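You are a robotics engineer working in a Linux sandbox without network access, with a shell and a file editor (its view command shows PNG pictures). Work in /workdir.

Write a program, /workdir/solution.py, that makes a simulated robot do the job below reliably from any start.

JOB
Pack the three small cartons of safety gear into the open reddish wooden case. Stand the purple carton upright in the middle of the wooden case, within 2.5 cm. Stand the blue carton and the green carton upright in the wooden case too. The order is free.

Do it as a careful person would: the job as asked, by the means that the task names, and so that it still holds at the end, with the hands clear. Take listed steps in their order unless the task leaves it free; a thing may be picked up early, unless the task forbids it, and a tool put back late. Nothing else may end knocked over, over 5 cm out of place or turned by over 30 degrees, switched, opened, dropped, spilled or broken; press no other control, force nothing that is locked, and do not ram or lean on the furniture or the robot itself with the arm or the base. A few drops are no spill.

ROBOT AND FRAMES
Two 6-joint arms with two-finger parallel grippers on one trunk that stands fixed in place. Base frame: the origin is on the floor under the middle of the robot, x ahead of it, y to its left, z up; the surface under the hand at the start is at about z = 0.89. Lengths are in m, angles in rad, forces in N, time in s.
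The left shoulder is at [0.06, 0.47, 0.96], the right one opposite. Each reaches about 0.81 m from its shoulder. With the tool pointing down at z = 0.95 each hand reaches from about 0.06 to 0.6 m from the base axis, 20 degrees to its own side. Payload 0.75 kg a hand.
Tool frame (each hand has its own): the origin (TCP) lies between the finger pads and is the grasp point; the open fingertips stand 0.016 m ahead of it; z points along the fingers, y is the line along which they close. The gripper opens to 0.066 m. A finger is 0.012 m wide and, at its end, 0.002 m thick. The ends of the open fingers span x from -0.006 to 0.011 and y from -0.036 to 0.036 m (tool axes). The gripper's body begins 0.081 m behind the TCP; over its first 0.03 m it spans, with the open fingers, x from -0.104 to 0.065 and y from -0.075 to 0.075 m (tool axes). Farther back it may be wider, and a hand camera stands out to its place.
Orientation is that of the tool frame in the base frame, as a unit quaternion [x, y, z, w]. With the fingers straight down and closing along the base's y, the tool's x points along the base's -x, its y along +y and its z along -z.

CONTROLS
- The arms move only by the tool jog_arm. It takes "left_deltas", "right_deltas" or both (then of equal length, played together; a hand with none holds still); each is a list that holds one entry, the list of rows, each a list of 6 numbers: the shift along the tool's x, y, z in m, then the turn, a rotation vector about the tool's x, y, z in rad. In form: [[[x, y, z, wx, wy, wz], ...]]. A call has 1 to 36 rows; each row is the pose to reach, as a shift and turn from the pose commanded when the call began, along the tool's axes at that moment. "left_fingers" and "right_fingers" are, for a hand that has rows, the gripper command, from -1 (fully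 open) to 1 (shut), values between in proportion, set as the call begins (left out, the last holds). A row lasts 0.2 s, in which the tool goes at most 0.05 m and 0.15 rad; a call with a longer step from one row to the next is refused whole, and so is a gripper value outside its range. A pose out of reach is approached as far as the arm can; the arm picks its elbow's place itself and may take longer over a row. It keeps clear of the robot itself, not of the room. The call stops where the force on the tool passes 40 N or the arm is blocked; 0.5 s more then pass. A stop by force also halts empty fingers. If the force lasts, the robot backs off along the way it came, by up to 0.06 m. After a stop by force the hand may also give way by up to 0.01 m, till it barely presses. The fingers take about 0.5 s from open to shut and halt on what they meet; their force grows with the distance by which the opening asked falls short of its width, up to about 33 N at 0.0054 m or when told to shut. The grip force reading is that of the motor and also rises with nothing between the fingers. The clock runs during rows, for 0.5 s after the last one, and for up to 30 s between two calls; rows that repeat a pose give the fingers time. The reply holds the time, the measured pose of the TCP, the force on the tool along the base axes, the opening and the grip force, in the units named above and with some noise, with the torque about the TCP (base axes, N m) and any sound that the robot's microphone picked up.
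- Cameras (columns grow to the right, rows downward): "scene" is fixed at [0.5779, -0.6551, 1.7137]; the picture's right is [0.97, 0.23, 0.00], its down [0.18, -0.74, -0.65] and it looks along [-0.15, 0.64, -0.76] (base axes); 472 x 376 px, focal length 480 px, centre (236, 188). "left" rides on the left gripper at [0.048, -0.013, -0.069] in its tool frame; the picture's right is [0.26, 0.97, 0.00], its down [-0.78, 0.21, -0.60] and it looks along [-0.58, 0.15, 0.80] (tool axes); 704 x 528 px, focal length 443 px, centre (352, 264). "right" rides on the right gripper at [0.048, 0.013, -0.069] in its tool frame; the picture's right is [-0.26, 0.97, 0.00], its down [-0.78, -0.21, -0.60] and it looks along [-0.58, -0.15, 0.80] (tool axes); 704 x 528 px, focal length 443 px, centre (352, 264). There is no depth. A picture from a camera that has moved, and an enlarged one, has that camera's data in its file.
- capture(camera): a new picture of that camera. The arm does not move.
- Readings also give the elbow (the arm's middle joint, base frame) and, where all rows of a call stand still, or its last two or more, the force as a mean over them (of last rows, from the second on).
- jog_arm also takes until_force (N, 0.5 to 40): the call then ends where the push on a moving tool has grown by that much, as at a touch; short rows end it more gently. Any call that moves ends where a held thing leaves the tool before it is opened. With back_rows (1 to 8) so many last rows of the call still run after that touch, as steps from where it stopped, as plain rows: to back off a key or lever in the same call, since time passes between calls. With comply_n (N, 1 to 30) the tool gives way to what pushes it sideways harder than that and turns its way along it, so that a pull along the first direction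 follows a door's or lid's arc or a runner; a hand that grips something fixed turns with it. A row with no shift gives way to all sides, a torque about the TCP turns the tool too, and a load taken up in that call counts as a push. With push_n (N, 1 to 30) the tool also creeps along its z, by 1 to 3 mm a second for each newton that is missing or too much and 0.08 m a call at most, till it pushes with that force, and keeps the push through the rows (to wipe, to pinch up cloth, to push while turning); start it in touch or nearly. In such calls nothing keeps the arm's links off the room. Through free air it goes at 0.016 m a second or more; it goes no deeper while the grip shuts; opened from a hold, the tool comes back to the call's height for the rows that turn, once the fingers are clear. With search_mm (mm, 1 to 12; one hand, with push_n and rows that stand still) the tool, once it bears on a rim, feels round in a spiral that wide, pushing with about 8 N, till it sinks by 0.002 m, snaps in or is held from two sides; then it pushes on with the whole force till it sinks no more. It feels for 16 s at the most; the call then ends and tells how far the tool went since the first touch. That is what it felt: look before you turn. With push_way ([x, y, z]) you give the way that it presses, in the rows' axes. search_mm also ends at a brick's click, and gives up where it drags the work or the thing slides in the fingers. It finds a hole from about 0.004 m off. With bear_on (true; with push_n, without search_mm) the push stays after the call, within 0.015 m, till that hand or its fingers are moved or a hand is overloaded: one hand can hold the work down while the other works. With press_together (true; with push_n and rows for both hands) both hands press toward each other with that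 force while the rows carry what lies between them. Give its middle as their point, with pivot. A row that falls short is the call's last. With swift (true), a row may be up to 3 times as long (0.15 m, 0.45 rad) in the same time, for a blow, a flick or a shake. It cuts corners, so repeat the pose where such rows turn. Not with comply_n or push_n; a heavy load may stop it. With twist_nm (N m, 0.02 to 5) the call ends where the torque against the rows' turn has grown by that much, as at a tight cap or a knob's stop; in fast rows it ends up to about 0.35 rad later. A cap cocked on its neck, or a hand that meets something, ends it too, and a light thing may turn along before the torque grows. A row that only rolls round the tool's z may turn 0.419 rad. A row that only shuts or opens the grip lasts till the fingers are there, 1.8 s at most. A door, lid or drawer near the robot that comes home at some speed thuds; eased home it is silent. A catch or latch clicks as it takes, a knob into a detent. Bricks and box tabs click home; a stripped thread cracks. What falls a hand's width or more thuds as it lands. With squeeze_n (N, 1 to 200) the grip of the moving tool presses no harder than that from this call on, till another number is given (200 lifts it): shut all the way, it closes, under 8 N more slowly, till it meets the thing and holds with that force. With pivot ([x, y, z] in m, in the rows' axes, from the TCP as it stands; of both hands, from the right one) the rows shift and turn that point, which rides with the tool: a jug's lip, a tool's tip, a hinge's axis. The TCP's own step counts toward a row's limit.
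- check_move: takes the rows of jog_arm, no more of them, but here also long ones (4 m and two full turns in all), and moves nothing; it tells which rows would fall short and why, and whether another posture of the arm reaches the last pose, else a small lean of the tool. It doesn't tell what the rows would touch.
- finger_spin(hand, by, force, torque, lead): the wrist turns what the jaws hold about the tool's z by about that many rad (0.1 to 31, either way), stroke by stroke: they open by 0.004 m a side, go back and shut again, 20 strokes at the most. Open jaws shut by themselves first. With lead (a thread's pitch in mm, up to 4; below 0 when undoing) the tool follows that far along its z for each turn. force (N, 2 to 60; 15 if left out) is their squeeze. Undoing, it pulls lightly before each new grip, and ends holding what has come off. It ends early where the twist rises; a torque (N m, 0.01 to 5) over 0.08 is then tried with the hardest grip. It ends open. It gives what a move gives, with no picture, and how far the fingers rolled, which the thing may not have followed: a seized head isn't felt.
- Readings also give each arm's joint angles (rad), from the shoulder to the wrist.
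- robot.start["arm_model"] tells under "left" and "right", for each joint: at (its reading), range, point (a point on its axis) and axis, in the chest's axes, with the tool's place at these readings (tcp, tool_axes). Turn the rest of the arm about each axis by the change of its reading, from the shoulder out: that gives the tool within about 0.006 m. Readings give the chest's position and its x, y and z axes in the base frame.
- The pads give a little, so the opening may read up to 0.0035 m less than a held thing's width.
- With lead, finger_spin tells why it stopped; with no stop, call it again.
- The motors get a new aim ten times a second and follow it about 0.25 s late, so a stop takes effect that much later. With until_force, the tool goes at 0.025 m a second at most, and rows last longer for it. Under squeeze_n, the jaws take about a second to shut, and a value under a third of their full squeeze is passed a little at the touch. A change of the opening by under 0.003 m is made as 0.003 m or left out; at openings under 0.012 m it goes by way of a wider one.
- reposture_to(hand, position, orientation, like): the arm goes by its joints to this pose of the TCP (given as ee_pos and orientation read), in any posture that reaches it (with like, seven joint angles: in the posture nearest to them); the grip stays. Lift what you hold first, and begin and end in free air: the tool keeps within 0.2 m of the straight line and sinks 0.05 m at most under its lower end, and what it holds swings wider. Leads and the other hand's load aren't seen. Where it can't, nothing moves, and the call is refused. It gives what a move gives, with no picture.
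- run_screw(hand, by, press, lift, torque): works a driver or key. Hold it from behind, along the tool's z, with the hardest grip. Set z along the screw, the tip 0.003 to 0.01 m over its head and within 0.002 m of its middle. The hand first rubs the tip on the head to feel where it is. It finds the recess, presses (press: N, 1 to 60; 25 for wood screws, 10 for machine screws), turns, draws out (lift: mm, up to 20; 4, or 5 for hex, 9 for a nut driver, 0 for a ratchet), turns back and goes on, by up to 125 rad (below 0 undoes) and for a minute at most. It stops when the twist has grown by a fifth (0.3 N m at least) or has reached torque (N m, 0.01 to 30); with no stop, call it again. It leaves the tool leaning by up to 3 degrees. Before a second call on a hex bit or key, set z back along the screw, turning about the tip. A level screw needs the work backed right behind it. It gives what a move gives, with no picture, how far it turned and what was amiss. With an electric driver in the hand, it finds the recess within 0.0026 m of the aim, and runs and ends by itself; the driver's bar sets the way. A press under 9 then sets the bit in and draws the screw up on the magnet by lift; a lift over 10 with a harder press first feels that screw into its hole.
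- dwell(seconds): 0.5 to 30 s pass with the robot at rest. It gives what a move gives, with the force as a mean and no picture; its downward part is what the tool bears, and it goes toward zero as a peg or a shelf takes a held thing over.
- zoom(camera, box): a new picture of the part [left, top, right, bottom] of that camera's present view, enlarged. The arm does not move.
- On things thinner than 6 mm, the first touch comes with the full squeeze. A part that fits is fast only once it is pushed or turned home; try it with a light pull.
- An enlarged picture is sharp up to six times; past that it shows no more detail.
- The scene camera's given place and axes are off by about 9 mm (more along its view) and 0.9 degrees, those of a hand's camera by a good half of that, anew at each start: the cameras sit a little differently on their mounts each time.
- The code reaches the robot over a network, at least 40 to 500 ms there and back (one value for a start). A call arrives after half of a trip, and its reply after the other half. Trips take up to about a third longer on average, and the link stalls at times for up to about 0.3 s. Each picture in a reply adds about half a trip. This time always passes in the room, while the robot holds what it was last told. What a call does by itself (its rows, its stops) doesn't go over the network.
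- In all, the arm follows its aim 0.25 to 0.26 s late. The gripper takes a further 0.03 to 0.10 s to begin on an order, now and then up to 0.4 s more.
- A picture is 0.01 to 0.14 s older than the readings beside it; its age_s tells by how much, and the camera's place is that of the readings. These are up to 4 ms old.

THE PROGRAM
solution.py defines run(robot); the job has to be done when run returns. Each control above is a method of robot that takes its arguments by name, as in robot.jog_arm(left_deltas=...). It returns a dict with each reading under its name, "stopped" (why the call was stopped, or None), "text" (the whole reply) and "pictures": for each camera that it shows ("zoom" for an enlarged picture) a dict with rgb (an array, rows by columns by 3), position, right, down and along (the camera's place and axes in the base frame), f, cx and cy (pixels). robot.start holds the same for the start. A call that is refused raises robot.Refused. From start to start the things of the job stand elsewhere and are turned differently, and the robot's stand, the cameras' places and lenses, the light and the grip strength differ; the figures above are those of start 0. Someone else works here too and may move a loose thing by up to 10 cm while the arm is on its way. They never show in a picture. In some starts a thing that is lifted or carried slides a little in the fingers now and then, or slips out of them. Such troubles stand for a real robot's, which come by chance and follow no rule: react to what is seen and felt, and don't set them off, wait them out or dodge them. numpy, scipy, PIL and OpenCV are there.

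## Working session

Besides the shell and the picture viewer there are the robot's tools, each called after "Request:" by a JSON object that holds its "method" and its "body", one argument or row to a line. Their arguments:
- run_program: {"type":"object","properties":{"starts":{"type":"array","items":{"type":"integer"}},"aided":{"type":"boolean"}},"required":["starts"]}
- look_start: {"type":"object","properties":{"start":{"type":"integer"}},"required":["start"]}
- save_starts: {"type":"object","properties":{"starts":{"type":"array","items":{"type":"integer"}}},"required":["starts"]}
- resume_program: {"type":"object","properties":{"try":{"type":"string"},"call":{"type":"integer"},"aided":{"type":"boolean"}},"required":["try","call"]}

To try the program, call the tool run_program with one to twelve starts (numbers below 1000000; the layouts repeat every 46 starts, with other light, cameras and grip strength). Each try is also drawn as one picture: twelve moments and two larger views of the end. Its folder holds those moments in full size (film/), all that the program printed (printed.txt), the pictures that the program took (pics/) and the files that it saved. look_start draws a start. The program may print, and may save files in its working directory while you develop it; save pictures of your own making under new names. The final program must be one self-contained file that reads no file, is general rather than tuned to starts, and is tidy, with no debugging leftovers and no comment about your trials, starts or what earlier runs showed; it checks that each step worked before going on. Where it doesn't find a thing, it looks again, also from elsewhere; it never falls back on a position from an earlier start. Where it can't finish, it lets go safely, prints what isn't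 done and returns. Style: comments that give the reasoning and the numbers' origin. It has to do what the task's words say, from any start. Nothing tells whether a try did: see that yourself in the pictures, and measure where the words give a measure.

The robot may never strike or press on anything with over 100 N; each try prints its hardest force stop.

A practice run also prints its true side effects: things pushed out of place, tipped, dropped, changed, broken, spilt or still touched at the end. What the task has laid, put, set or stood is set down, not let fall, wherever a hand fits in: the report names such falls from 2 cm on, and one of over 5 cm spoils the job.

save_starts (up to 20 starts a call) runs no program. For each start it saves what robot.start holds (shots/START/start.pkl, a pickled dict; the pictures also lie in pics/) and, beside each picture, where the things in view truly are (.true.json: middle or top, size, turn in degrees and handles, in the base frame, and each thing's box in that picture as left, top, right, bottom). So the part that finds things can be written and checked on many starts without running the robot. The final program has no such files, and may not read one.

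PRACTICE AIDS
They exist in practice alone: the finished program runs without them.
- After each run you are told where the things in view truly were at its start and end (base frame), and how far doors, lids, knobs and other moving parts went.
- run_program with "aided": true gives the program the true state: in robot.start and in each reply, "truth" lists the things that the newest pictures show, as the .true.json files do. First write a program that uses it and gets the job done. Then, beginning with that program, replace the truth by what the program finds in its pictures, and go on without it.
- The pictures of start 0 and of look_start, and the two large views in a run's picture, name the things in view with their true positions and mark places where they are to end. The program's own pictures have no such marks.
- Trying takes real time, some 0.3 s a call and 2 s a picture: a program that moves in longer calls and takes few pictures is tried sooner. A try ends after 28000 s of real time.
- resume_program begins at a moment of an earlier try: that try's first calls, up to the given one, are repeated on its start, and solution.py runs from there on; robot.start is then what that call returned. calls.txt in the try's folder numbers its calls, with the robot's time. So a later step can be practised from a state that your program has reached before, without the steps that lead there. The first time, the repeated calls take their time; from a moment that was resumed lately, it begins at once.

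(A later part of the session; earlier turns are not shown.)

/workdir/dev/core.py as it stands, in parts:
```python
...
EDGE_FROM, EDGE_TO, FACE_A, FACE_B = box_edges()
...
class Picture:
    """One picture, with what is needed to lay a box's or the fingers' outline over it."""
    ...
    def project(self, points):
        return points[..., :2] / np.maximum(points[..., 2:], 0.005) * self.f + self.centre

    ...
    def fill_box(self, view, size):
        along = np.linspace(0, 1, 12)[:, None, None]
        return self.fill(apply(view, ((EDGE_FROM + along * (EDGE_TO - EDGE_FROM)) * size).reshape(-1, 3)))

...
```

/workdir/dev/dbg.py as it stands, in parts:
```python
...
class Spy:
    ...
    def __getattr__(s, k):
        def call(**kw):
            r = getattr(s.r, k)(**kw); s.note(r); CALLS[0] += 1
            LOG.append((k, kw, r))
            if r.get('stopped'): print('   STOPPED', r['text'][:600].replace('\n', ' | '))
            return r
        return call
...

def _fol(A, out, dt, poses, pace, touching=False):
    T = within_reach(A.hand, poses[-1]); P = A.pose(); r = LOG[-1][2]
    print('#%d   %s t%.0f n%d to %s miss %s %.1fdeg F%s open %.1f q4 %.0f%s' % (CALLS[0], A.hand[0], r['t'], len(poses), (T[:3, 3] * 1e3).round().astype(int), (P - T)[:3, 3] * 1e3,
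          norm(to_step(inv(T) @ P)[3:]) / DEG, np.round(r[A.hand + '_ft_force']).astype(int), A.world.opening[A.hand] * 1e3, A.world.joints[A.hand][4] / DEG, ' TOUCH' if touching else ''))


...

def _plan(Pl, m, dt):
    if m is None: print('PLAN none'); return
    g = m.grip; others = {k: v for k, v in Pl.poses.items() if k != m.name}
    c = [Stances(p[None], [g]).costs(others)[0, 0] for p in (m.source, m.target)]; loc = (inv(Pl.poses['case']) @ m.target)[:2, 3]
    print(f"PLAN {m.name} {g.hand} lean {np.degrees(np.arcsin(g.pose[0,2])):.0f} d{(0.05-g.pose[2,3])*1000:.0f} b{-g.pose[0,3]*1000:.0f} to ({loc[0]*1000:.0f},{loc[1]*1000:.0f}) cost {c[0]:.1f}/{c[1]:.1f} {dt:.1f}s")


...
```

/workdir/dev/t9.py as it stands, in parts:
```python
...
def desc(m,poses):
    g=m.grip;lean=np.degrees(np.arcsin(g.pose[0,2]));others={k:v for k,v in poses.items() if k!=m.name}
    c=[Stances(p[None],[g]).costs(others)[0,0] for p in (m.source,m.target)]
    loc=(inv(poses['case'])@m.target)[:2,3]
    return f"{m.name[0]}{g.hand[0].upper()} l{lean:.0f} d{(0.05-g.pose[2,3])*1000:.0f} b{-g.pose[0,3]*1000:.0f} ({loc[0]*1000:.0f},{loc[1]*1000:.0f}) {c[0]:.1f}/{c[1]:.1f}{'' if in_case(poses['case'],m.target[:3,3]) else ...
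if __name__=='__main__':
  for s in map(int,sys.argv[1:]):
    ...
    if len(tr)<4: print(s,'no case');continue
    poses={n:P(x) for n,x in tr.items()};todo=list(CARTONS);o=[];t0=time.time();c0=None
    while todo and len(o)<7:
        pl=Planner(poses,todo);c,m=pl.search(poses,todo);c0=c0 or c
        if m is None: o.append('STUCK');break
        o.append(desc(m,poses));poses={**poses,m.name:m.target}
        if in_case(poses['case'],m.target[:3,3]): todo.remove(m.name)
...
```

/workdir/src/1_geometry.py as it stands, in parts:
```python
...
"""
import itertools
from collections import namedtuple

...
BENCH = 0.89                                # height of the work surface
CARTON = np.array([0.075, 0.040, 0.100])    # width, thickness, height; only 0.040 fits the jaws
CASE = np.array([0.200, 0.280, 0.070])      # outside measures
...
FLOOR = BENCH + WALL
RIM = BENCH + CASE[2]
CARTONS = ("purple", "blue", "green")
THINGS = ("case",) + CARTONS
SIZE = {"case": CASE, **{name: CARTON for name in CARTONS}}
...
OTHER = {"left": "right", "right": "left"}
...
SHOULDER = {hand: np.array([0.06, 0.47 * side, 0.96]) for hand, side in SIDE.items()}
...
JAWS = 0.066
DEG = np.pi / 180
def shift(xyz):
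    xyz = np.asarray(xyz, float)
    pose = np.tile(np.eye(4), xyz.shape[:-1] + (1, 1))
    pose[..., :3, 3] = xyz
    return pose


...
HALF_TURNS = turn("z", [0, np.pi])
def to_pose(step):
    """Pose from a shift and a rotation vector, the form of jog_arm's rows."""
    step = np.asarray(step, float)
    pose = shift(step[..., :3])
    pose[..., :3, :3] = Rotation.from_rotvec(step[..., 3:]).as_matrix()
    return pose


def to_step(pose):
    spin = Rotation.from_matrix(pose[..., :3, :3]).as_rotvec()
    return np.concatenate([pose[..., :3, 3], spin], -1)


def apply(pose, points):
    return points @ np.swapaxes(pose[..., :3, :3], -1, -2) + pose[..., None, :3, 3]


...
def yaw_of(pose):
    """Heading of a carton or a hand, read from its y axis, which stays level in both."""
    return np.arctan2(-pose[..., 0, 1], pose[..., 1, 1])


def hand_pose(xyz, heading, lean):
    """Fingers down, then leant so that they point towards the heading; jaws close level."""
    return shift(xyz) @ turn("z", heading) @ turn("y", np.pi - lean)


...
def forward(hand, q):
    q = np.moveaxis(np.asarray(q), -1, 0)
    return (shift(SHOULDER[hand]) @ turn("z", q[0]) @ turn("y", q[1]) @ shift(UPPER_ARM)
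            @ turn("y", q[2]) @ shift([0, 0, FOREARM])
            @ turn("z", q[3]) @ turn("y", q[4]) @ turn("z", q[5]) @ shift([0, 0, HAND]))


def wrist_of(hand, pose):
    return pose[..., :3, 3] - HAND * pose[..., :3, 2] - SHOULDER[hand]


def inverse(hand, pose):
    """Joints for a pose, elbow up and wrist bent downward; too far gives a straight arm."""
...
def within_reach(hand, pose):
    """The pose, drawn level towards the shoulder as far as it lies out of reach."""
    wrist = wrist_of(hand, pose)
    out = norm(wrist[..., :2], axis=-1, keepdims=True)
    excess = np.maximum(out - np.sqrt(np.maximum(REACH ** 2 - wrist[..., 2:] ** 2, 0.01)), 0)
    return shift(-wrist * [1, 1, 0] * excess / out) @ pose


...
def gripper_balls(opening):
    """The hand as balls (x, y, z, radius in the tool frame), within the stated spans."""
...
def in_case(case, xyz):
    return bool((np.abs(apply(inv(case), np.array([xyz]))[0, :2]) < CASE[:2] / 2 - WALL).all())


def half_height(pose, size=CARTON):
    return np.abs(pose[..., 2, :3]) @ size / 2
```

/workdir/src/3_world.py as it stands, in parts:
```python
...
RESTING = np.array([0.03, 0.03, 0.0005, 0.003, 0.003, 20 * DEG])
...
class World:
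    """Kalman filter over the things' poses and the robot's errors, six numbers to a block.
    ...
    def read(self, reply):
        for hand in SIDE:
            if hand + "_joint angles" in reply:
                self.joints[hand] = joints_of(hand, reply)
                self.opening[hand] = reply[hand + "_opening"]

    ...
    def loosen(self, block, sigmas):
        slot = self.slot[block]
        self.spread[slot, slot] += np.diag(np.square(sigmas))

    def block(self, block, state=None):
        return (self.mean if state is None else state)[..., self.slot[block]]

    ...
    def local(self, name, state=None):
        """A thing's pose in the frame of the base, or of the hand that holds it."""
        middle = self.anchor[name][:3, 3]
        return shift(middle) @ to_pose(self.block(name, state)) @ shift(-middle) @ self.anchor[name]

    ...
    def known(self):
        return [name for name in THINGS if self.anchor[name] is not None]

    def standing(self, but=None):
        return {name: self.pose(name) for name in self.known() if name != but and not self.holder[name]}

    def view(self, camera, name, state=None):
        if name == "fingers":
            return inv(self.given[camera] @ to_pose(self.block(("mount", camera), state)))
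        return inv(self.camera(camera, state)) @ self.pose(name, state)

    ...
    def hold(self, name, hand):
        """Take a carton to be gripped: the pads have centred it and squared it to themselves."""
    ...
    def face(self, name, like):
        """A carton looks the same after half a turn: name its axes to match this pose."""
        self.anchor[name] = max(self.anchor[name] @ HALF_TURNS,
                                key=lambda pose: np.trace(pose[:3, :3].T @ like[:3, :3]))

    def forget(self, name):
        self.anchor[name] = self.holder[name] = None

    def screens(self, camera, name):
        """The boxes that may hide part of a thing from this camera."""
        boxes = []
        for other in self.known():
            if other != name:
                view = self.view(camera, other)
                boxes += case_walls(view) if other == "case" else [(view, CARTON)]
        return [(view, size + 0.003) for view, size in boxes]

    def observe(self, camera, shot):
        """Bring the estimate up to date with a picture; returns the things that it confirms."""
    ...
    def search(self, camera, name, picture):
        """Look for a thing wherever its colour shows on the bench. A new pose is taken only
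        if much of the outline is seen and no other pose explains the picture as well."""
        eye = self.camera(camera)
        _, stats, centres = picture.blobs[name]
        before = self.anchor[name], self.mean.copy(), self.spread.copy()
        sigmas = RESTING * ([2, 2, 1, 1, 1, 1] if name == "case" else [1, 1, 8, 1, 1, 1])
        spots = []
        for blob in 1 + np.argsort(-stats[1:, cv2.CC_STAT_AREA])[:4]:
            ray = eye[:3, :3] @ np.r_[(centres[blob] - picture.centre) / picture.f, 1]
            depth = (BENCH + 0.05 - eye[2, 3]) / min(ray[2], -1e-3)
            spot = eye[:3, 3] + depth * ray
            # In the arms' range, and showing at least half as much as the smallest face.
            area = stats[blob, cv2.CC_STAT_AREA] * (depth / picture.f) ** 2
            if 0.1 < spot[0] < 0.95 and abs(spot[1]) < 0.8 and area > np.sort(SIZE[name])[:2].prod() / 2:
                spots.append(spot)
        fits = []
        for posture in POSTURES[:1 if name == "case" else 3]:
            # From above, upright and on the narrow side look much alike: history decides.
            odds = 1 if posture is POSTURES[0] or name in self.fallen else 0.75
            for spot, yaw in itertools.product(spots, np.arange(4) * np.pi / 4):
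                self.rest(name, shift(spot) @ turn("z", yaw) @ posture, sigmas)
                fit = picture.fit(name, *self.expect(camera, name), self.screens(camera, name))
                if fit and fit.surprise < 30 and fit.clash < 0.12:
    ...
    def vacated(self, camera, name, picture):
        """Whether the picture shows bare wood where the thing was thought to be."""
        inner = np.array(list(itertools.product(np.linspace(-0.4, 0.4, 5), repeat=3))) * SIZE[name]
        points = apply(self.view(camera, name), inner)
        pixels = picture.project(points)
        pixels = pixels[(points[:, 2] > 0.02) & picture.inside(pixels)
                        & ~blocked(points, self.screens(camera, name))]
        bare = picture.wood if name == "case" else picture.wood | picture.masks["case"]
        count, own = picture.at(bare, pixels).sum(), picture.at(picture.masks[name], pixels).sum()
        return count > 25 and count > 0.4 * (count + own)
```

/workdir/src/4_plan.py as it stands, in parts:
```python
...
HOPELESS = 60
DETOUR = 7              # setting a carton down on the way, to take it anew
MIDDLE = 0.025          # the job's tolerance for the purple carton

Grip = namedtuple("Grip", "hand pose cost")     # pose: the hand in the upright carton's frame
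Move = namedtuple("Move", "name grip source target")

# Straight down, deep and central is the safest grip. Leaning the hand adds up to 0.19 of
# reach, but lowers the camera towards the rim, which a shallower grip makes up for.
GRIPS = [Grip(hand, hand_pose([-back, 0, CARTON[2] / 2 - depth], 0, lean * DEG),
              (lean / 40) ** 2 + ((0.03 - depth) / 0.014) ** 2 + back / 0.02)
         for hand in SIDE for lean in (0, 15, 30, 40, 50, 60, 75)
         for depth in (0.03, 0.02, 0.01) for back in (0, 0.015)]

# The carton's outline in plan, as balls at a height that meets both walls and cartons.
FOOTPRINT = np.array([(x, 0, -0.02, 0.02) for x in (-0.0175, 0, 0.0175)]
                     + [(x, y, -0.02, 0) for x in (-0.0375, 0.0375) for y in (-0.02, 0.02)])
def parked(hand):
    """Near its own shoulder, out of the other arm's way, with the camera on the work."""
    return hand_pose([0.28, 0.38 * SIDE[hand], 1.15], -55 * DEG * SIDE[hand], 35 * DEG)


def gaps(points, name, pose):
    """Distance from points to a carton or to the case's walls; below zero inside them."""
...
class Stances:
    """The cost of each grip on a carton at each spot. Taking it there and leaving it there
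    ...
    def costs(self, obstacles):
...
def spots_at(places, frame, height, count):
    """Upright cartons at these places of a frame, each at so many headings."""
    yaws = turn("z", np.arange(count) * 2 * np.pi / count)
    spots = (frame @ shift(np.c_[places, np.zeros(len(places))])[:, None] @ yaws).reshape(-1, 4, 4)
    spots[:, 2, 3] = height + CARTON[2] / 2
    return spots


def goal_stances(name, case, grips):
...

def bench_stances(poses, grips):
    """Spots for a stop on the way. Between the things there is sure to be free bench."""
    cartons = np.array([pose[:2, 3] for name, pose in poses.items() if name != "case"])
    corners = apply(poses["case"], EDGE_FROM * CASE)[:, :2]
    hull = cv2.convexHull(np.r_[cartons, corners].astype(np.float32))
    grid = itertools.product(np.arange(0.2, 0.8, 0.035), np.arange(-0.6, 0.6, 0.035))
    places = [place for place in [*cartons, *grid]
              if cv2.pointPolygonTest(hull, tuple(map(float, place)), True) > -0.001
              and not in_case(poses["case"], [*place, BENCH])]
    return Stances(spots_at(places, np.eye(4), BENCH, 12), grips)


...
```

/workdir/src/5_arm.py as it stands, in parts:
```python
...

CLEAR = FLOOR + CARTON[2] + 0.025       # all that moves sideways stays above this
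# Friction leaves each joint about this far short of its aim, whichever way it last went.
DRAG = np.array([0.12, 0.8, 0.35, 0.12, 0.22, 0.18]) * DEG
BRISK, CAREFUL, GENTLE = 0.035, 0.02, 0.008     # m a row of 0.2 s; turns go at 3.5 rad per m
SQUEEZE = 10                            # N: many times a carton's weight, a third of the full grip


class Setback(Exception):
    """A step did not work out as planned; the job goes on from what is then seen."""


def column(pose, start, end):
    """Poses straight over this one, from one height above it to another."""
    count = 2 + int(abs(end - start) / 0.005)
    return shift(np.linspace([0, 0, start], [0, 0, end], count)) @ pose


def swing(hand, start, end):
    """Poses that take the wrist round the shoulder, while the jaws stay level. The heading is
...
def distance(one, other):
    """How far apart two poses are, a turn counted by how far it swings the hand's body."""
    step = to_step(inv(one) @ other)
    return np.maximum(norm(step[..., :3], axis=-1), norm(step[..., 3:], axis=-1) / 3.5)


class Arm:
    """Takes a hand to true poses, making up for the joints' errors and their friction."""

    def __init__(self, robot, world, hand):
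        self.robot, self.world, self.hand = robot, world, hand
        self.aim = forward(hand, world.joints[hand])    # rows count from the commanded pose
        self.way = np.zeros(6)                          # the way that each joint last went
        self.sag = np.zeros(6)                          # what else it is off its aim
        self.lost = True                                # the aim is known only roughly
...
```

```bash
cd /workdir && cp -r src dev/src_v1 && python - <<'EOF'
import re
p='src/4_plan.py';s=open(p).read()
a=s.index('Grip = namedtuple');b=s.index("# The carton's outline in plan")
s=s[:a]+'''Grip = namedtuple("Grip", "hand pose cost")     # pose: the hand in the upright carton's frame
Move = namedtuple("Move", "name grip source target")

# Straight down and central is the safest grip, and a deep one leaves a carton room to slide.
# Leaning the hand adds up to 0.19 of reach, but lowers the camera towards the rim, which a
# shallower grip makes up for.
GRIPS = [Grip(hand, hand_pose([-back, 0, CARTON[2] / 2 - depth], 0, lean * DEG),
              (lean / 40) ** 2 + ((0.04 - depth) / 0.012) ** 2 + back / 0.02)
         for hand in SIDE for lean in (0, 15, 30, 40, 50, 60, 75)
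         for depth in (0.04, 0.03, 0.02, 0.01) for back in (0, 0.015)]

'''+s[b:]
a=s.index('def bench_stances')
s=s[:a]+'''def bench_stances(case, places, grips):
    """Spots for a stop on the way: where cartons have stood, and between there and the case."""
    corners = apply(case, EDGE_FROM * CASE)[:, :2]
    hull = cv2.convexHull(np.array([*places, *corners], np.float32))
    grid = itertools.product(np.arange(0.2, 0.8, 0.035), np.arange(-0.6, 0.6, 0.035))
    places = [place for place in [*places, *grid]
              if cv2.pointPolygonTest(hull, tuple(map(float, place)), True) > -0.001
              and not in_case(case, [*place, BENCH])]
    return Stances(spots_at(places, np.eye(4), BENCH, 12), grips)


class Planner:
    """Searches the orders and a few spots for each carton, since one that stands in the
    case may bar the hand's way to the next, and one on the bench the way to its neighbour."""

    def __init__(self, world, places):
        self.poses, self.places = world.standing(), places
        self.held = next((name for name in CARTONS if world.holder[name]), None)
        self.grips, self.price = GRIPS, np.array([grip.cost for grip in GRIPS])
        if self.held:
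            # The grip that a hand has is one more in the tables, but not one to choose.
            self.grips = GRIPS + [Grip(world.holder[self.held], inv(world.local(self.held)), 0)]
            self.price = np.r_[self.price, np.inf]
        self.sources = {name: Stances(pose @ HALF_TURNS, self.grips)
                        for name, pose in self.poses.items() if name != "case"}
        middle, sides = (goal_stances(name, self.poses["case"], self.grips) for name in CARTONS[:2])
        self.goals = {"purple": middle, "blue": sides, "green": sides}

    @functools.cached_property
    def bench(self):
        return bench_stances(self.poses["case"], self.places, self.grips)

    def options(self, name, poses):
        """Up to four (cost, first move, final spot), the spots well apart."""
        others = {other: pose for other, pose in poses.items() if other != name}
        if name == self.held:
            take = np.where(np.isinf(self.price), 0, np.inf)[None]
        else:
            take = self.sources[name].costs(others) + self.price
        leave = self.goals[name].costs(others)
        total = leave + take.min(0)
        stop = None
        if total.min() > DETOUR + 3:
            bench = self.bench.costs({other: pose for other, pose in others.items()
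                                      if pose is self.poses.get(other)})
            first = bench + take.min(0) + DETOUR
            # The second grip may come from either end: six of the twelve headings further on.
            turned = np.roll(bench.reshape(-1, 12, len(self.grips)), 6, 1).reshape(bench.shape)
            both = first.min(1)[:, None] + np.minimum(bench, turned) + self.price
            if (both + leave.min(0)).min() < total.min():
                stop = (both + leave.min(0)).min(1).argmin()
                total = leave + both[stop]
        spots, found = self.goals[name].spots, []
        while len(found) < 4 and total.min() < np.inf:
            spot, k = np.unravel_index(total.argmin(), total.shape)
            cost, target = total[spot, k], spots[spot]
            if stop is not None:
                k, target = first[stop].argmin(), self.bench.spots[stop]
            source = None if name == self.held else self.sources[name].spots[take[:, k].argmin()]
            found.append((cost, Move(name, self.grips[k], source, target), spots[spot]))
            total[norm(spots[:, :2, 3] - spots[spot, :2, 3], axis=1) < 0.05] = np.inf
        return found

    def search(self, poses, todo, limit=np.inf):
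        """(cost, first move) of the cheapest way to pack these cartons for under the limit.
        A carton that cannot be packed counts as hopeless, and the others still go in."""
        best = min(HOPELESS * len(todo), limit), None
        names = [self.held] if self.held in todo else todo
        choices = [option for name in names for option in self.options(name, poses)]
        for cost, move, final in sorted(choices, key=lambda option: option[0]):
            if cost < min(best[0], HOPELESS):
                rest = [name for name in todo if name != move.name]
                cost += self.search({**poses, move.name: final}, rest, best[0] - cost)[0]
                if cost < best[0] - 1e-6:
                    best = cost, move
        return best

    def first_move(self, todo):
        """The next move; a held carton that has no way into the case goes back on the bench."""
        move = self.search(self.poses, todo)[1]
        if self.held and not move:
            stop = self.bench.costs(self.poses)[:, -1].argmin()
            return Move(self.held, self.grips[-1], None, self.bench.spots[stop])
        return move
'''
open(p,'w').write(s)
p='src/1_geometry.py';s=open(p).read()
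s=s.replace('import itertools\n','import functools\nimport itertools\n')
open(p,'w').write(s)

p='src/5_arm.py';s=open(p).read()
a=s.index('CLEAR =');b=s.index('class Setback')
s=s[:a]+'''CLEAR = FLOOR + CARTON[2] + 0.025               # all that moves sideways stays above this
BRISK, CAREFUL, GENTLE = 0.035, 0.02, 0.008     # m a row of 0.2 s; turns go at 3.5 rad per m
SQUEEZE = 16                                    # N: half the full grip, which would crush a carton


'''+s[b:]
a=s.index('class Arm:')
s=s[:a]+'''def lag(hand, q, way):
    """How far the joints come to rest off their aim, after going each this way (1 or -1):
    the sag under the arm's weight, less the friction. Both were fitted to the readings; in
    the shoulder they grow with how far out the wrist is."""
    out = norm(wrist_of(hand, forward(hand, q))[:2])
    sag = np.array([0, 4.5 * out - 0.7, 0.4, 0, 0, 0])
    friction = np.array([0.14, 1.3 * out + 0.6, 0.35, 0.1, 0.17, 0.2])
    return (sag - way * friction) * DEG


class Arm:
    """Takes a hand to true poses, making up for the joints' errors and their lag."""

    def __init__(self, robot, world, hand):
        self.robot, self.world, self.hand = robot, world, hand
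        self.aim = forward(hand, world.joints[hand])    # rows count from the commanded pose
        self.lost = True                                # that pose is known only roughly
        self.way = np.ones(6)                           # the way that each joint last went
        self.trim = np.zeros((2, 6))                    # this arm's own further lag, either way

    def pose(self):
        return self.world.tool(self.hand)

    def load(self):
        return next((name for name in CARTONS if self.world.holder[name] == self.hand), None)

    def command(self, control, **arguments):
        try:
            reply = control(**arguments)
        except self.robot.Refused as refusal:
            raise Setback(f"the {self.hand} arm refused a move: {refusal}") from None
        self.world.read(reply)
        if reply["stopped"]:
            self.aim, self.lost = forward(self.hand, self.world.joints[self.hand]), True
            raise Setback(f"the {self.hand} arm was {reply['stopped']}")

    def jog(self, aims, **options):
        rows = to_step(inv(self.aim) @ np.array(aims)).tolist()
        self.command(self.robot.jog_arm, **{self.hand + "_deltas": [rows]}, **options)
        self.aim = aims[-1]

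    def take_aim(self):
        """Command the present pose outright, so that the rows' origin is known exactly."""
        side = -SIDE[self.hand]
        like = np.insert(self.world.joints[self.hand] * [side, 1, 1, side, 1, side], 2, 0)
        self.lost = False
        self.command(self.robot.reposture_to, hand=self.hand, position=self.aim[:3, 3].tolist(),
                     orientation=Rotation.from_matrix(self.aim[:3, :3]).as_quat().tolist(),
                     like=like.tolist())

    def follow(self, poses, pace, learn=True):
        """Go through these poses at this pace and, in free air, learn from the miss."""
        poses = within_reach(self.hand, poses)
        along = np.cumsum(distance(np.r_[self.pose()[None], poses[:-1]], poses))
        marks = np.linspace(0, along[-1], 1 + int(np.ceil(along[-1] / pace + 1e-6)))[1:]
        goals = inverse(self.hand, poses[np.searchsorted(along, marks - 1e-9)])
        goals -= self.world.block(("joints", self.hand))
        reached, aims = self.world.joints[self.hand], [self.aim]
        for goal in goals:
            moving = np.abs(goal - reached) > 0.1 * DEG
            self.way = np.where(moving, np.sign(goal - reached), self.way)
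            reached = np.where(moving, goal, reached)
            ways = np.array([self.way < 0, self.way > 0])
            aim = forward(self.hand, goal - lag(self.hand, goal, self.way) - (ways * self.trim).sum(0))
            # 0.04 stays within a row's limits of 0.05 m and 0.15 rad.
            count = 1 + int(distance(aims[-1], aim) / 0.04)
            aims += list(aims[-1] @ to_pose(np.linspace(0, to_step(inv(aims[-1]) @ aim), count + 1)[1:]))
        # Twenty rows turn by less than half a turn, which a rotation vector can hold.
        for part in np.array_split(aims[1:], 1 + (len(aims) - 2) // 20):
            self.jog(part)
        if learn:
            # A degree at most, so that a hand that is held back pushes with a few N only.
            miss = self.world.joints[self.hand] - goals[-1]
            self.trim = np.clip(self.trim + 0.8 * ways * miss, -DEG, DEG)

    def settle(self, pose, within=0.003):
        pose = within_reach(self.hand, pose)
        for _ in range(4):
            if distance(self.pose(), pose) < within:
                return
            self.follow(pose[None], CAREFUL)
        if distance(self.pose(), pose) > within + 0.006:
            raise Setback(f"the {self.hand} hand does not get to its place")

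    def lack(self, poses):
        """How much higher the hand and its load must be, to pass over the standing things."""
        balls = gripper_balls(JAWS)
        lowest = (apply(poses, balls[:, :3])[..., 2] - balls[:, 3]).min(-1)
        if self.load():
            carton = poses @ self.world.local(self.load())
            lowest = np.minimum(lowest, carton[..., 2, 3] - half_height(carton))
        return np.maximum(CLEAR - lowest, 0)

    def hoist(self, poses):
        return shift(self.lack(poses)[..., None] * [0, 0, 1]) @ poses

    def rise(self):
        for _ in range(3):
            if self.lack(self.pose()) < 0.008:
                return
            self.follow(column(self.pose(), 0, self.lack(self.pose())), CAREFUL)
        raise Setback(f"the {self.hand} hand does not get clear")

    def travel(self, pose):
        """Up, and over everything to this pose or to the clear height above it."""
        self.rise()
        if self.lost:
            self.take_aim()
        end = within_reach(self.hand, self.hoist(pose))
        if distance(self.pose(), end) > 0.01:
            self.follow(self.hoist(swing(self.hand, self.pose(), end)), CAREFUL if self.load() else BRISK)

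    def lower(self, pose):
        """Straight down to a pose, after lining up over it."""
        height = self.pose()[2, 3] - pose[2, 3]
        self.settle(shift([0, 0, height]) @ pose, 0.004)
        self.follow(column(pose, height, 0), GENTLE, learn=False)
        if self.pose()[2, 3] > pose[2, 3] + 0.018:
            raise Setback(f"the {self.hand} hand has met something on its way down")

    def touch_down(self, pose):
        """Step down until the hand stays behind, near this pose's height. The force reading is
        mostly friction, while the soft arm presses with only 0.5 N for each mm held back."""
        level = self.pose()[2, 3] - pose[2, 3]
        while level > -0.025:
            before, level = self.pose()[2, 3], level - 0.007
            self.follow(shift([[0, 0, level]]) @ pose, GENTLE, learn=False)
            height = self.pose()[2, 3] - pose[2, 3]
            if before - self.pose()[2, 3] < 0.003 and height > level + 0.005:
                return height
        return -np.inf

    def fingers(self, opening):
        """Open to a width; zero shuts the fingers as far as the gentle squeeze lets them."""
        self.jog([self.aim] * 3, squeeze_n=SQUEEZE, **{self.hand + "_fingers": 1 - 2 * opening / JAWS})

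    def gripping(self):
        """The opening may read 0.0035 less than what is held."""
        return -0.006 < self.world.opening[self.hand] - CARTON[1] < 0.003
'''
open(p,'w').write(s)
EOF
cat > src/6_job.py <<'EOF'

# ------------------------------------------------------------------------------- the job

def vantage(point, heading, lean):
    """Hand pose, well above the cartons, that has a point in the part of the picture
    which the fingers leave free: about 22 degrees ahead of the fingers' direction."""
    pose = hand_pose([*point[:2], CLEAR + 0.045], heading, lean)
    eye = apply(pose, np.array([[0.048, 0, -0.069]]))[0]
    back = (eye[2] - point[2]) * np.tan(lean + 22 * DEG) - norm(eye[:2] - point[:2])
    return shift(-back * np.array([np.cos(heading), np.sin(heading), 0])) @ pose


class Job:
    def __init__(self, robot):
        self.robot = robot
        self.world = World(robot.start)
        self.arms = {hand: Arm(robot, self.world, hand) for hand in SIDE}
        self.frame = Picture(robot.start["pictures"]["scene"])
        self.places = []                    # where cartons have stood on the bench
        for camera in ("scene", *SIDE):
            self.world.observe(camera, robot.start["pictures"][camera])

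    # ---- looking

    def look(self, camera):
        return self.world.observe(camera, self.robot.capture(camera=camera)["pictures"][camera])

    def look_closely(self, points, margin):
        """Enlarge the part of the scene picture round these points."""
        seen = apply(inv(self.world.camera("scene")), np.array(points))
        pixels, pad = self.frame.project(seen), margin * self.frame.f / seen[:, 2:]
        size = [self.frame.width, self.frame.height]
        low, high = np.clip((pixels - pad).min(0), 0, size), np.clip((pixels + pad).max(0), 0, size)
        if (high - low).min() < 30:
            return []
        reply = self.robot.zoom(camera="scene", box=[int(edge) for edge in (*low, *high)])
        return self.world.observe("scene", reply["pictures"]["zoom"])

    def look_around(self):
        """The scene camera on all things, with room for one that has been moved by 0.1."""
        if self.world.missing():
            return self.look("scene")
        return self.look_closely([self.world.pose(name)[:3, 3] for name in THINGS], 0.17)

    def confirm(self, name, cameras):
        """Look round, and see this thing with one of these cameras."""
        around = self.look_around()
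        if not any(name in (around if camera == "scene" else self.look(camera)) for camera in cameras):
            self.world.doubt(name)
            raise Setback(f"the {name} one is not to be seen where it was")
        if self.world.missing():
            raise Setback("a thing is gone from its place")

    def park(self, hand):
        arm = self.arms[hand]
        if distance(arm.pose(), parked(hand)) > 0.03:
            arm.travel(parked(hand))
        if not arm.load() and self.world.opening[hand] < JAWS - 0.002:
            arm.fingers(JAWS)

    def survey(self):
        """Look from both parked hands and the scene, then from ever more places over the
        bench, until every thing is found."""
        for hand in SIDE:
            self.park(hand)
        for hand in SIDE:
            self.look(hand)
        self.look_around()
        for y in (0, 0.3, -0.3):
            if self.world.missing():
                self.look_closely([[0.3, y, RIM], [0.7, y, RIM]], 0.17)
        for hand, side in SIDE.items():
            for x, y in ((0.4, 0.15), (0.35, -0.05), (0.65, 0.05), (0.65, 0.3), (0.4, 0.4)):
                if self.world.missing() and not self.arms[hand].load():
                    point = np.array([x, y * side, RIM])
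                    out = (point - SHOULDER[hand])[:2]
                    lean = np.clip(2 * (norm(out) - 0.45), 0, 0.6)
                    self.arms[hand].travel(vantage(point, np.arctan2(out[1], out[0]), lean))
                    self.look(hand)
            self.park(hand)
        if self.world.missing():
            raise Setback("not found: " + ", ".join(self.world.missing()))

    # ---- judging

    def packed(self, name, tolerance=MIDDLE):
        poses = self.world.standing()
        if name not in poses or "case" not in poses:
            return False
        return (poses[name][2, 2] > 0.95 and in_case(poses["case"], poses[name][:3, 3])
                and (name != "purple" or norm((poses[name] - poses["case"])[:2, 3]) < tolerance))

    def todo(self):
        # The pictures are good to a few mm, so the purple carton is put right from 7 mm short
        # of the tolerance on.
        return [name for name in CARTONS if not self.packed(name, MIDDLE - 0.007)]

    def cost(self, name, grip, spot):
        return Stances(spot[None], [grip]).costs(self.world.standing(but=name))[0, 0]

    def opening_for(self, name, tool):
        """The widest opening that leaves as much room outside the fingers as between them."""
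        for opening in (JAWS, 0.060, 0.055, 0.050):
            balls = gripper_balls(opening)[:12]
            outside = min(gaps(apply(tool, balls[:, :3]), other, pose).min()
                          for other, pose in self.world.standing(but=name).items())
            if outside > (opening - CARTON[1]) / 2:
                break
        return opening

    # ---- handling

    def fetch(self, move):
        """Take a carton. It is looked at from above, then over it, then between the fingers,
        since the estimate sharpens on the way and someone may move it meanwhile."""
        name, grip, world = move.name, move.grip, self.world
        arm = self.arms[grip.hand]
        allowed = self.cost(name, grip, move.source) * 1.5 + 4

        def grasp():
            if world.missing():
                raise Setback("a thing is gone from its place")
            world.face(name, move.source)
            if self.cost(name, grip, world.pose(name)) > allowed:
                raise Setback(f"the way to the {name} carton is not as planned")
            return world.pose(name) @ grip.pose

        self.park(OTHER[grip.hand])
        tool = grasp()
        arm.travel(vantage(move.source[:3, 3], yaw_of(tool), np.arccos(-tool[2, 2]) / 3))
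        arm.fingers(JAWS)
        self.confirm(name, [grip.hand, "scene"])
        for _ in range(3):
            tool = grasp()
            arm.travel(tool)
            self.confirm(name, [grip.hand])
            if distance(tool, grasp()) < 0.01:
                break
        else:
            raise Setback(f"the {name} carton's place stays uncertain")
        tool = grasp()
        arm.fingers(self.opening_for(name, tool))
        arm.lower(tool)
        self.look(grip.hand)
        if distance(tool, grasp()) > 0.015:
            raise Setback(f"the {name} carton is not between the fingers")
        arm.settle(grasp(), 0.004)
        arm.fingers(0)
        if not arm.gripping():
            raise Setback(f"the fingers did not get the {name} carton")
        if not in_case(world.pose("case"), world.pose(name)[:3, 3]):
            self.places.append(world.pose(name)[:2, 3])
        world.hold(name, grip.hand)
        arm.rise()
        self.check_hold(arm)

    def check_hold(self, arm):
        """Whether the carton is still in the fingers, and how it now sits in them. The other
        hand's camera sees best how far it has slid."""
        self.look(arm.hand)
        self.look(OTHER[arm.hand])
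        if not arm.gripping():
            raise Setback(f"the {arm.load()} carton has left the fingers")

    def deliver(self, move):
        """Stand the held carton on its spot, which goes with the case as that is seen anew."""
        name, world = move.name, self.world
        arm = self.arms[move.grip.hand]
        allowed = min(self.cost(name, move.grip, move.target), HOPELESS) * 1.5 + 4
        in_frame = inv(world.pose("case")) @ move.target
        packing = in_case(world.pose("case"), move.target[:3, 3])

        def release():
            if world.missing():
                raise Setback("a thing is gone from its place")
            spot = move.target
            if packing:
                world.face("case", move.target @ inv(in_frame))
                spot = world.pose("case") @ in_frame
            grip = Grip(arm.hand, inv(world.local(name)), 0)
            if self.cost(name, grip, spot) > allowed:
                raise Setback(f"the way to the {name} carton's spot is not as planned")
            return spot @ grip.pose

        for _ in range(4):
            tool = release()
            arm.travel(tool)
            self.check_hold(arm)
            self.confirm("case", ["scene", OTHER[arm.hand], arm.hand])
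            if distance(tool, release()) < 0.015:
                break
        else:
            raise Setback(f"the {name} carton's spot stays uncertain")
        arm.lower(shift([0, 0, 0.025]) @ release())
        self.check_hold(arm)
        tool = release()
        arm.lower(shift([0, 0, 0.012]) @ tool)
        height = arm.touch_down(tool)
        if abs(height) > 0.02 or not arm.gripping():
            raise Setback(f"the {name} carton does not meet the ground where it should")
        pose = world.pose(name)
        arm.follow(shift([[0, 0, height - 0.002]]) @ tool, GENTLE, learn=False)     # press no more
        arm.fingers(self.opening_for(name, arm.pose()))
        world.rest(name, pose, RESTING * [0.15, 0.15, 1, 1, 1, 0.15])
        arm.travel(vantage(pose[:3, 3], yaw_of(arm.pose()), np.arccos(-arm.pose()[2, 2]) / 2))
        self.confirm(name, [arm.hand, "scene", OTHER[arm.hand]])

    def get_clear(self):
        """Raise both hands over the things; a hand that has lost its carton opens first."""
        for arm in self.arms.values():
            if arm.load() and not arm.gripping():
                self.world.drop(arm.load())
            if not arm.load() and self.world.opening[arm.hand] < 0.048:
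                arm.fingers(0.055)
            arm.rise()

    def step(self, todo):
        """Make the next move of the plan; returns whether there was one."""
        move = Planner(self.world, self.places).first_move(todo)
        if move:
            (self.deliver if self.world.holder[move.name] else self.fetch)(move)
        return bool(move)

    def pack(self):
        """Six steps do the job, eight with a stop on the way; the rest are for setbacks. Only
        a look from the parked hands says that the job is done, or that nothing more can be."""
        idle = True
        for _ in range(40):
            try:
                self.get_clear()
                surveyed = idle or self.world.missing()
                if surveyed:
                    self.survey()
                idle = False
                idle = not self.step(self.todo())
                if idle and surveyed:
                    return
            except Setback as setback:
                print("Trying anew:", setback)

    def withdraw(self):
        """Stand what is still held on the bench, and take both hands away."""
        for _ in range(3):
            try:
                self.get_clear()
                if any(self.world.holder.values()) and not self.world.missing():
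                    self.step([])
                for hand in SIDE:
                    self.park(hand)
                return
            except Setback as setback:
                print("Trying anew:", setback)


def run(robot):
    job = Job(robot)
    job.pack()
    job.withdraw()
    left_over = [name for name in CARTONS if not job.packed(name)]
    print("Not done: " + ", ".join(left_over) + " not packed." if left_over else "All cartons are packed.")
EOF
python - <<'EOF'
p='/workdir/src/3_world.py';s=open(p).read()
s=s.replace('''    def standing(self, but=None):''','''    def missing(self):
        return [name for name in THINGS if self.anchor[name] is None]

    def standing(self, but=None):''')
s=s.replace('''    def screens(self, camera, name):''','''    def drop(self, name):
        self.forget(name)
        self.fallen.add(name)

    def doubt(self, name):
        """A thing that was not seen where it should be may have been nudged."""
        self.loosen(name, RESTING / 3)

    def screens(self, camera, name):''')
s=s.replace('''        _, stats, centres = picture.blobs[name]
''','''        labels, stats, centres = picture.blobs[name]
        # Colour that the thing does not explain, if it is where it was thought to be.
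        stray = picture.masks[name].copy()
        if name in self.known():
            stray &= cv2.dilate(picture.fill_box(self.view(camera, name), SIZE[name]), np.ones((7, 7))) == 0
''')
s=s.replace('''            if 0.1 < spot[0] < 0.95 and abs(spot[1]) < 0.8 and area > np.sort(SIZE[name])[:2].prod() / 2:
                spots.append(spot)''','''            if (0.1 < spot[0] < 0.95 and abs(spot[1]) < 0.8 and area > np.sort(SIZE[name])[:2].prod() / 2
                    and stray[labels == blob].mean() > 0.1):
                spots.append(spot)''')
s=s.replace('''        return count > 25 and count > 0.4 * (count + own)''','''        return count > 25 and count > 0.6 * len(pixels) and own < 0.1 * count''')
open(p,'w').write(s)
p='/workdir/dev/dbg.py';s=open(p).read()
s=s.replace("def _fol(A, out, dt, poses, pace, touching=False):","def _fol(A, out, dt, poses, pace, learn=True):").replace("' TOUCH' if touching else ''","'' if learn else ' nl'")
s=s.replace("def _plan(Pl, m, dt):","def _plan(Pl, m, dt, todo):").replace("for p in (m.source, m.target)]","if p is not None else 0 for p in (m.source, m.target)]")
s=s.replace("print('   STOPPED', r['text'][:600].replace('\\n', ' | '))","print('   STOPPED', r['stopped'])")
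open(p,'w').write(s)
p='/workdir/dev/t9.py';s=open(p).read()
s=s.replace("pl=Planner(poses,todo);","pl=Planner(FW(poses),places);").replace("todo=list(CARTONS);","todo=list(CARTONS);places=[];").replace("o.append(desc(m,poses));","o.append(desc(m,poses));places.append(m.source[:2,3]);")
s=s.replace("if __name__","class FW:\n    def __init__(s,p): s.p=p;s.holder=dict.fromkeys(THINGS)\n    def standing(s): return dict(s.p)\nif __name__")
s=s.replace("places=[];","places=[poses[n][:2,3] for n in CARTONS];")
open(p,'w').write(s)
EOF
bash dev/mk.sh dbg; (python dev/t9.py $(seq 0 22) > /tmp/a.txt &  python dev/t9.py $(seq 23 45) > /tmp/b.txt; wait); cat /tmp/a.txt /tmp/b.txt
```

```text
0 18.1 pR l50 d40 b-0 (0,0) 0.0/0.4 | bR l40 d40 b-0 (-35,75) 0.0/2.8 | gR l40 d20 b-0 (55,75) 0.0/8.5 2.8s
1 12.3 pL l40 d40 b15 (0,0) 0.6/0.7 | bL l50 d30 b15 (35,75) 0.1/2.1 | gL l30 d40 b15 (35,-75) 0.0/2.7 2.7s
2 32.2 pR l50 d10 b15 (0,0) 14.4/0.4 | bR l40 d30 b15 (35,75) 0.2/1.6 | gL l30 d30 b-0 (35,-75) 2.0/1.5 2.6s
3 6.8 pL l15 d40 b15 (-0,0) 0.3/0.3 | bL l40 d40 b-0 (35,-75) 0.0/2.0 | gL l30 d40 b-0 (-35,75) 0.0/1.7 3.6s
4 26.3 bR l30 d30 b15 (55,-75) 0.0/6.1 | pR l50 d30 b15 (0,0) 0.0/2.9 | gL l75 d20 b-0 (-35,-90) 0.0/6.0 5.1s
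5 8.4 pR l30 d40 b-0 (0,0) 0.0/0.0 | bR l40 d40 b-0 (-35,75) 0.0/2.1 | gR l50 d30 b-0 (35,-75) 0.4/2.1 3.3s
6 22.4 pR l60 d30 b-0 (0,-0) 0.0/1.7 | bR l50 d20 b-0 (-35,-90) 0.0/2.8 | gL l75 d20 b15 (-35,90) 0.3/3.2 3.5s
7 18.0 pR l50 d40 b-0 (0,0) 0.1/0.5 | bR l40 d40 b15 (-35,75) 0.4/3.7 | gL l75 d20 b15 (35,-90) 0.0/3.0 5.0s
8 no case
9 no case
10 14.2 pL l50 d20 b-0 (0,0) 0.0/1.0 | gL l40 d30 b15 (-35,75) 0.5/1.4 | bL l50 d30 b15 (-35,-75) 0.0/1.5 2.0s
11 13.9 gL l30 d40 b-0 (0,-75) 0.0/0.5 | pL l40 d30 b15 (0,0) 5.4/1.6 | bL l30 d40 b15 (35,75) 0.2/1.9 3.2s
12 5.4 pR l15 d40 b-0 (0,0) 0.0/0.0 | gR l40 d30 b15 (-35,75) 0.1/1.4 | bR l0 d40 b-0 (-35,-75) 0.0/1.3 4.8s
13 6.7 pL l30 d40 b-0 (0,0) 0.2/0.0 | gL l15 d40 b15 (-35,-75) 0.0/1.5 | bR l30 d40 b15 (35,75) 0.0/2.2 5.1s
14 18.5 pL l40 d40 b-0 (0,0) 0.0/0.1 | bR l30 d40 b-0 (-274,-195) 0.0/0.0 STAGE | bL l50 d30 b15 (-35,-75) 0.0/2.7 | gL l30 d40 b15 (-35,75) 0.0/2.7 3.2s
15 10.9 pL l15 d40 b-0 (0,-0) 0.1/0.0 | gL l15 d40 b15 (35,75) 0.1/1.5 | bL l60 d30 b15 (35,-90) 0.3/4.2 4.8s
16 24.4 pR l40 d40 b-0 (0,0) 0.0/0.1 | gL l15 d40 b-0 (248,194) 0.0/0.0 STAGE | gR l30 d40 b-0 (35,75) 0.1/3.5 | bR l30 d10 b15 (-55,75) 0.0/4.4 5.1s
17 7.3 pR l30 d40 b-0 (0,0) 0.0/0.0 | gR l40 d40 b-0 (-35,-75) 0.0/2.0 | bR l30 d30 b15 (-35,75) 0.0/1.7 3.0s
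18 26.0 pL l30 d40 b-0 (-0,0) 0.0/0.1 | gL l30 d40 b-0 (35,-75) 0.0/2.8 | bR l75 d30 b-0 (206,-205) 1.3/0.1 STAGE | bL l30 d40 b15 (-35,-75) 0.0/8.1 3.6s
19 no case
20 17.7 pL l50 d40 b-0 (0,0) 0.2/0.4 | gL l40 d40 b-0 (35,75) 0.0/3.6 | bR l75 d20 b15 (-35,-90) 0.0/3.9 3.1s
21 no case
22 12.6 pL l60 d30 b-0 (0,0) 0.1/0.6 | bR l40 d40 b-0 (-35,-75) 0.4/2.1 | gL l50 d30 b15 (-35,75) 0.0/2.5 3.8s
23 13.2 bR l75 d20 b15 (-35,-75) 0.0/2.6 | pL l30 d40 b-0 (-0,-0) 0.0/0.7 | gL l30 d40 b-0 (35,75) 0.0/1.7 4.1s
24 31.3 pL l30 d20 b15 (0,0) 3.6/0.4 | gL l30 d40 b-0 (-35,-75) 0.1/3.5 | bR l0 d40 b-0 (285,-43) 0.0/0.0 STAGE | bL l30 d10 b15 (55,-75) 0.0/4.4 5.1s
25 24.1 pR l30 d40 b-0 (0,0) 0.1/0.0 | gL l40 d40 b15 (181,216) 0.0/0.1 STAGE | gR l15 d40 b15 (-35,75) 0.0/1.6 | bR l30 d10 b15 (55,75) 0.0/4.5 5.5s
26 11.0 pL l40 d40 b-0 (0,0) 0.0/0.8 | gL l30 d40 b15 (-35,75) 0.0/2.4 | bR l50 d30 b-0 (-35,-75) 0.0/3.2 3.1s
27 22.5 pL l50 d20 b-0 (-0,0) 0.3/0.9 | gL l40 d30 b15 (35,75) 0.4/1.6 | bR l15 d40 b-0 (54,312) 0.2/0.0 STAGE | bL l60 d30 b-0 (35,-75) 0.0/2.3 3.6s
28 17.2 pR l50 d40 b-0 (0,0) 0.4/0.4 | bR l30 d40 b15 (-35,-75) 0.0/2.7 | gL l75 d20 b15 (-35,90) 0.0/3.8 3.5s
29 11.7 pR l50 d40 b-0 (0,0) 0.0/0.4 | bR l50 d30 b-0 (35,-75) 0.0/2.5 | gL l50 d30 b-0 (-35,75) 0.0/2.7 3.2s
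30 24.9 gL l50 d20 b15 (-0,-75) 10.5/0.6 | pL l50 d20 b15 (-0,0) 0.0/1.5 | bR l30 d40 b-0 (-35,75) 0.0/1.7 2.9s
31 11.9 pL l40 d40 b-0 (0,-0) 0.0/0.7 | bL l50 d30 b15 (35,75) 0.2/3.2 | gL l30 d30 b15 (35,-75) 0.0/1.7 2.5s
32 15.3 pR l50 d40 b15 (0,0) 2.3/1.6 | bR l40 d30 b15 (-35,-75) 0.0/2.2 | gL l40 d30 b-0 (-35,75) 0.0/2.8 2.8s
33 17.7 pL l50 d40 b-0 (0,0) 0.0/0.4 | bL l50 d30 b-0 (-35,75) 0.0/2.2 | gL l40 d40 b15 (35,75) 0.0/9.4 3.7s
34 7.4 pL l15 d40 b-0 (-0,0) 0.0/0.0 | gL l15 d40 b15 (35,-75) 0.5/1.5 | bR l40 d30 b15 (35,75) 0.6/1.3 5.2s
35 27.5 pR l75 d20 b-0 (-0,0) 0.1/3.9 | bR l50 d30 b15 (-35,-75) 2.3/2.5 | gL l60 d20 b15 (-35,90) 0.0/3.6 2.6s
36 24.5 pL l60 d30 b15 (0,0) 0.0/1.9 | gL l50 d30 b15 (35,-75) 0.0/2.7 | bR l75 d20 b15 (35,90) 0.0/6.1 2.9s
37 no case
38 8.8 pL l30 d40 b-0 (0,-0) 0.0/0.0 | gL l30 d40 b-0 (-35,-75) 0.6/2.8 | bR l40 d30 b15 (35,75) 0.0/1.8 3.6s
39 11.4 gL l50 d30 b-0 (35,-75) 0.2/1.8 | pR l40 d40 b-0 (0,0) 0.7/1.8 | bR l30 d40 b15 (35,75) 0.0/2.4 2.8s
40 25.5 pR l50 d40 b-0 (-0,0) 0.0/0.7 | gL l0 d40 b-0 (257,346) 0.0/0.0 STAGE | gR l50 d30 b-0 (35,75) 0.0/2.2 | bR l40 d20 b-0 (-55,75) 0.0/7.9 4.3s
41 30.5 pL l60 d10 b15 (0,0) 7.8/2.2 | bR l40 d40 b-0 (0,75) 0.1/2.1 | gL l60 d30 b15 (35,-90) 0.0/4.3 2.0s
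42 23.4 pR l40 d40 b-0 (0,0) 0.6/0.1 | bR l40 d40 b-0 (-35,-75) 0.0/2.8 | gL l30 d40 b-0 (-151,-246) 0.0/0.0 STAGE | gR l40 d30 b15 (35,-75) 0.0/7.9 4.2s
43 no case
44 13.9 gR l15 d30 b15 (-55,-75) 0.0/6.1 | pR l30 d40 b15 (0,0) 0.0/1.0 | bR l30 d40 b15 (35,-75) 0.0/2.6 3.4s
45 15.8 pL l30 d20 b-0 (0,0) 3.2/0.5 | gL l60 d30 b-0 (35,-75) 0.6/2.5 | bR l30 d30 b-0 (-35,75) 0.0/1.5 4.4s
```

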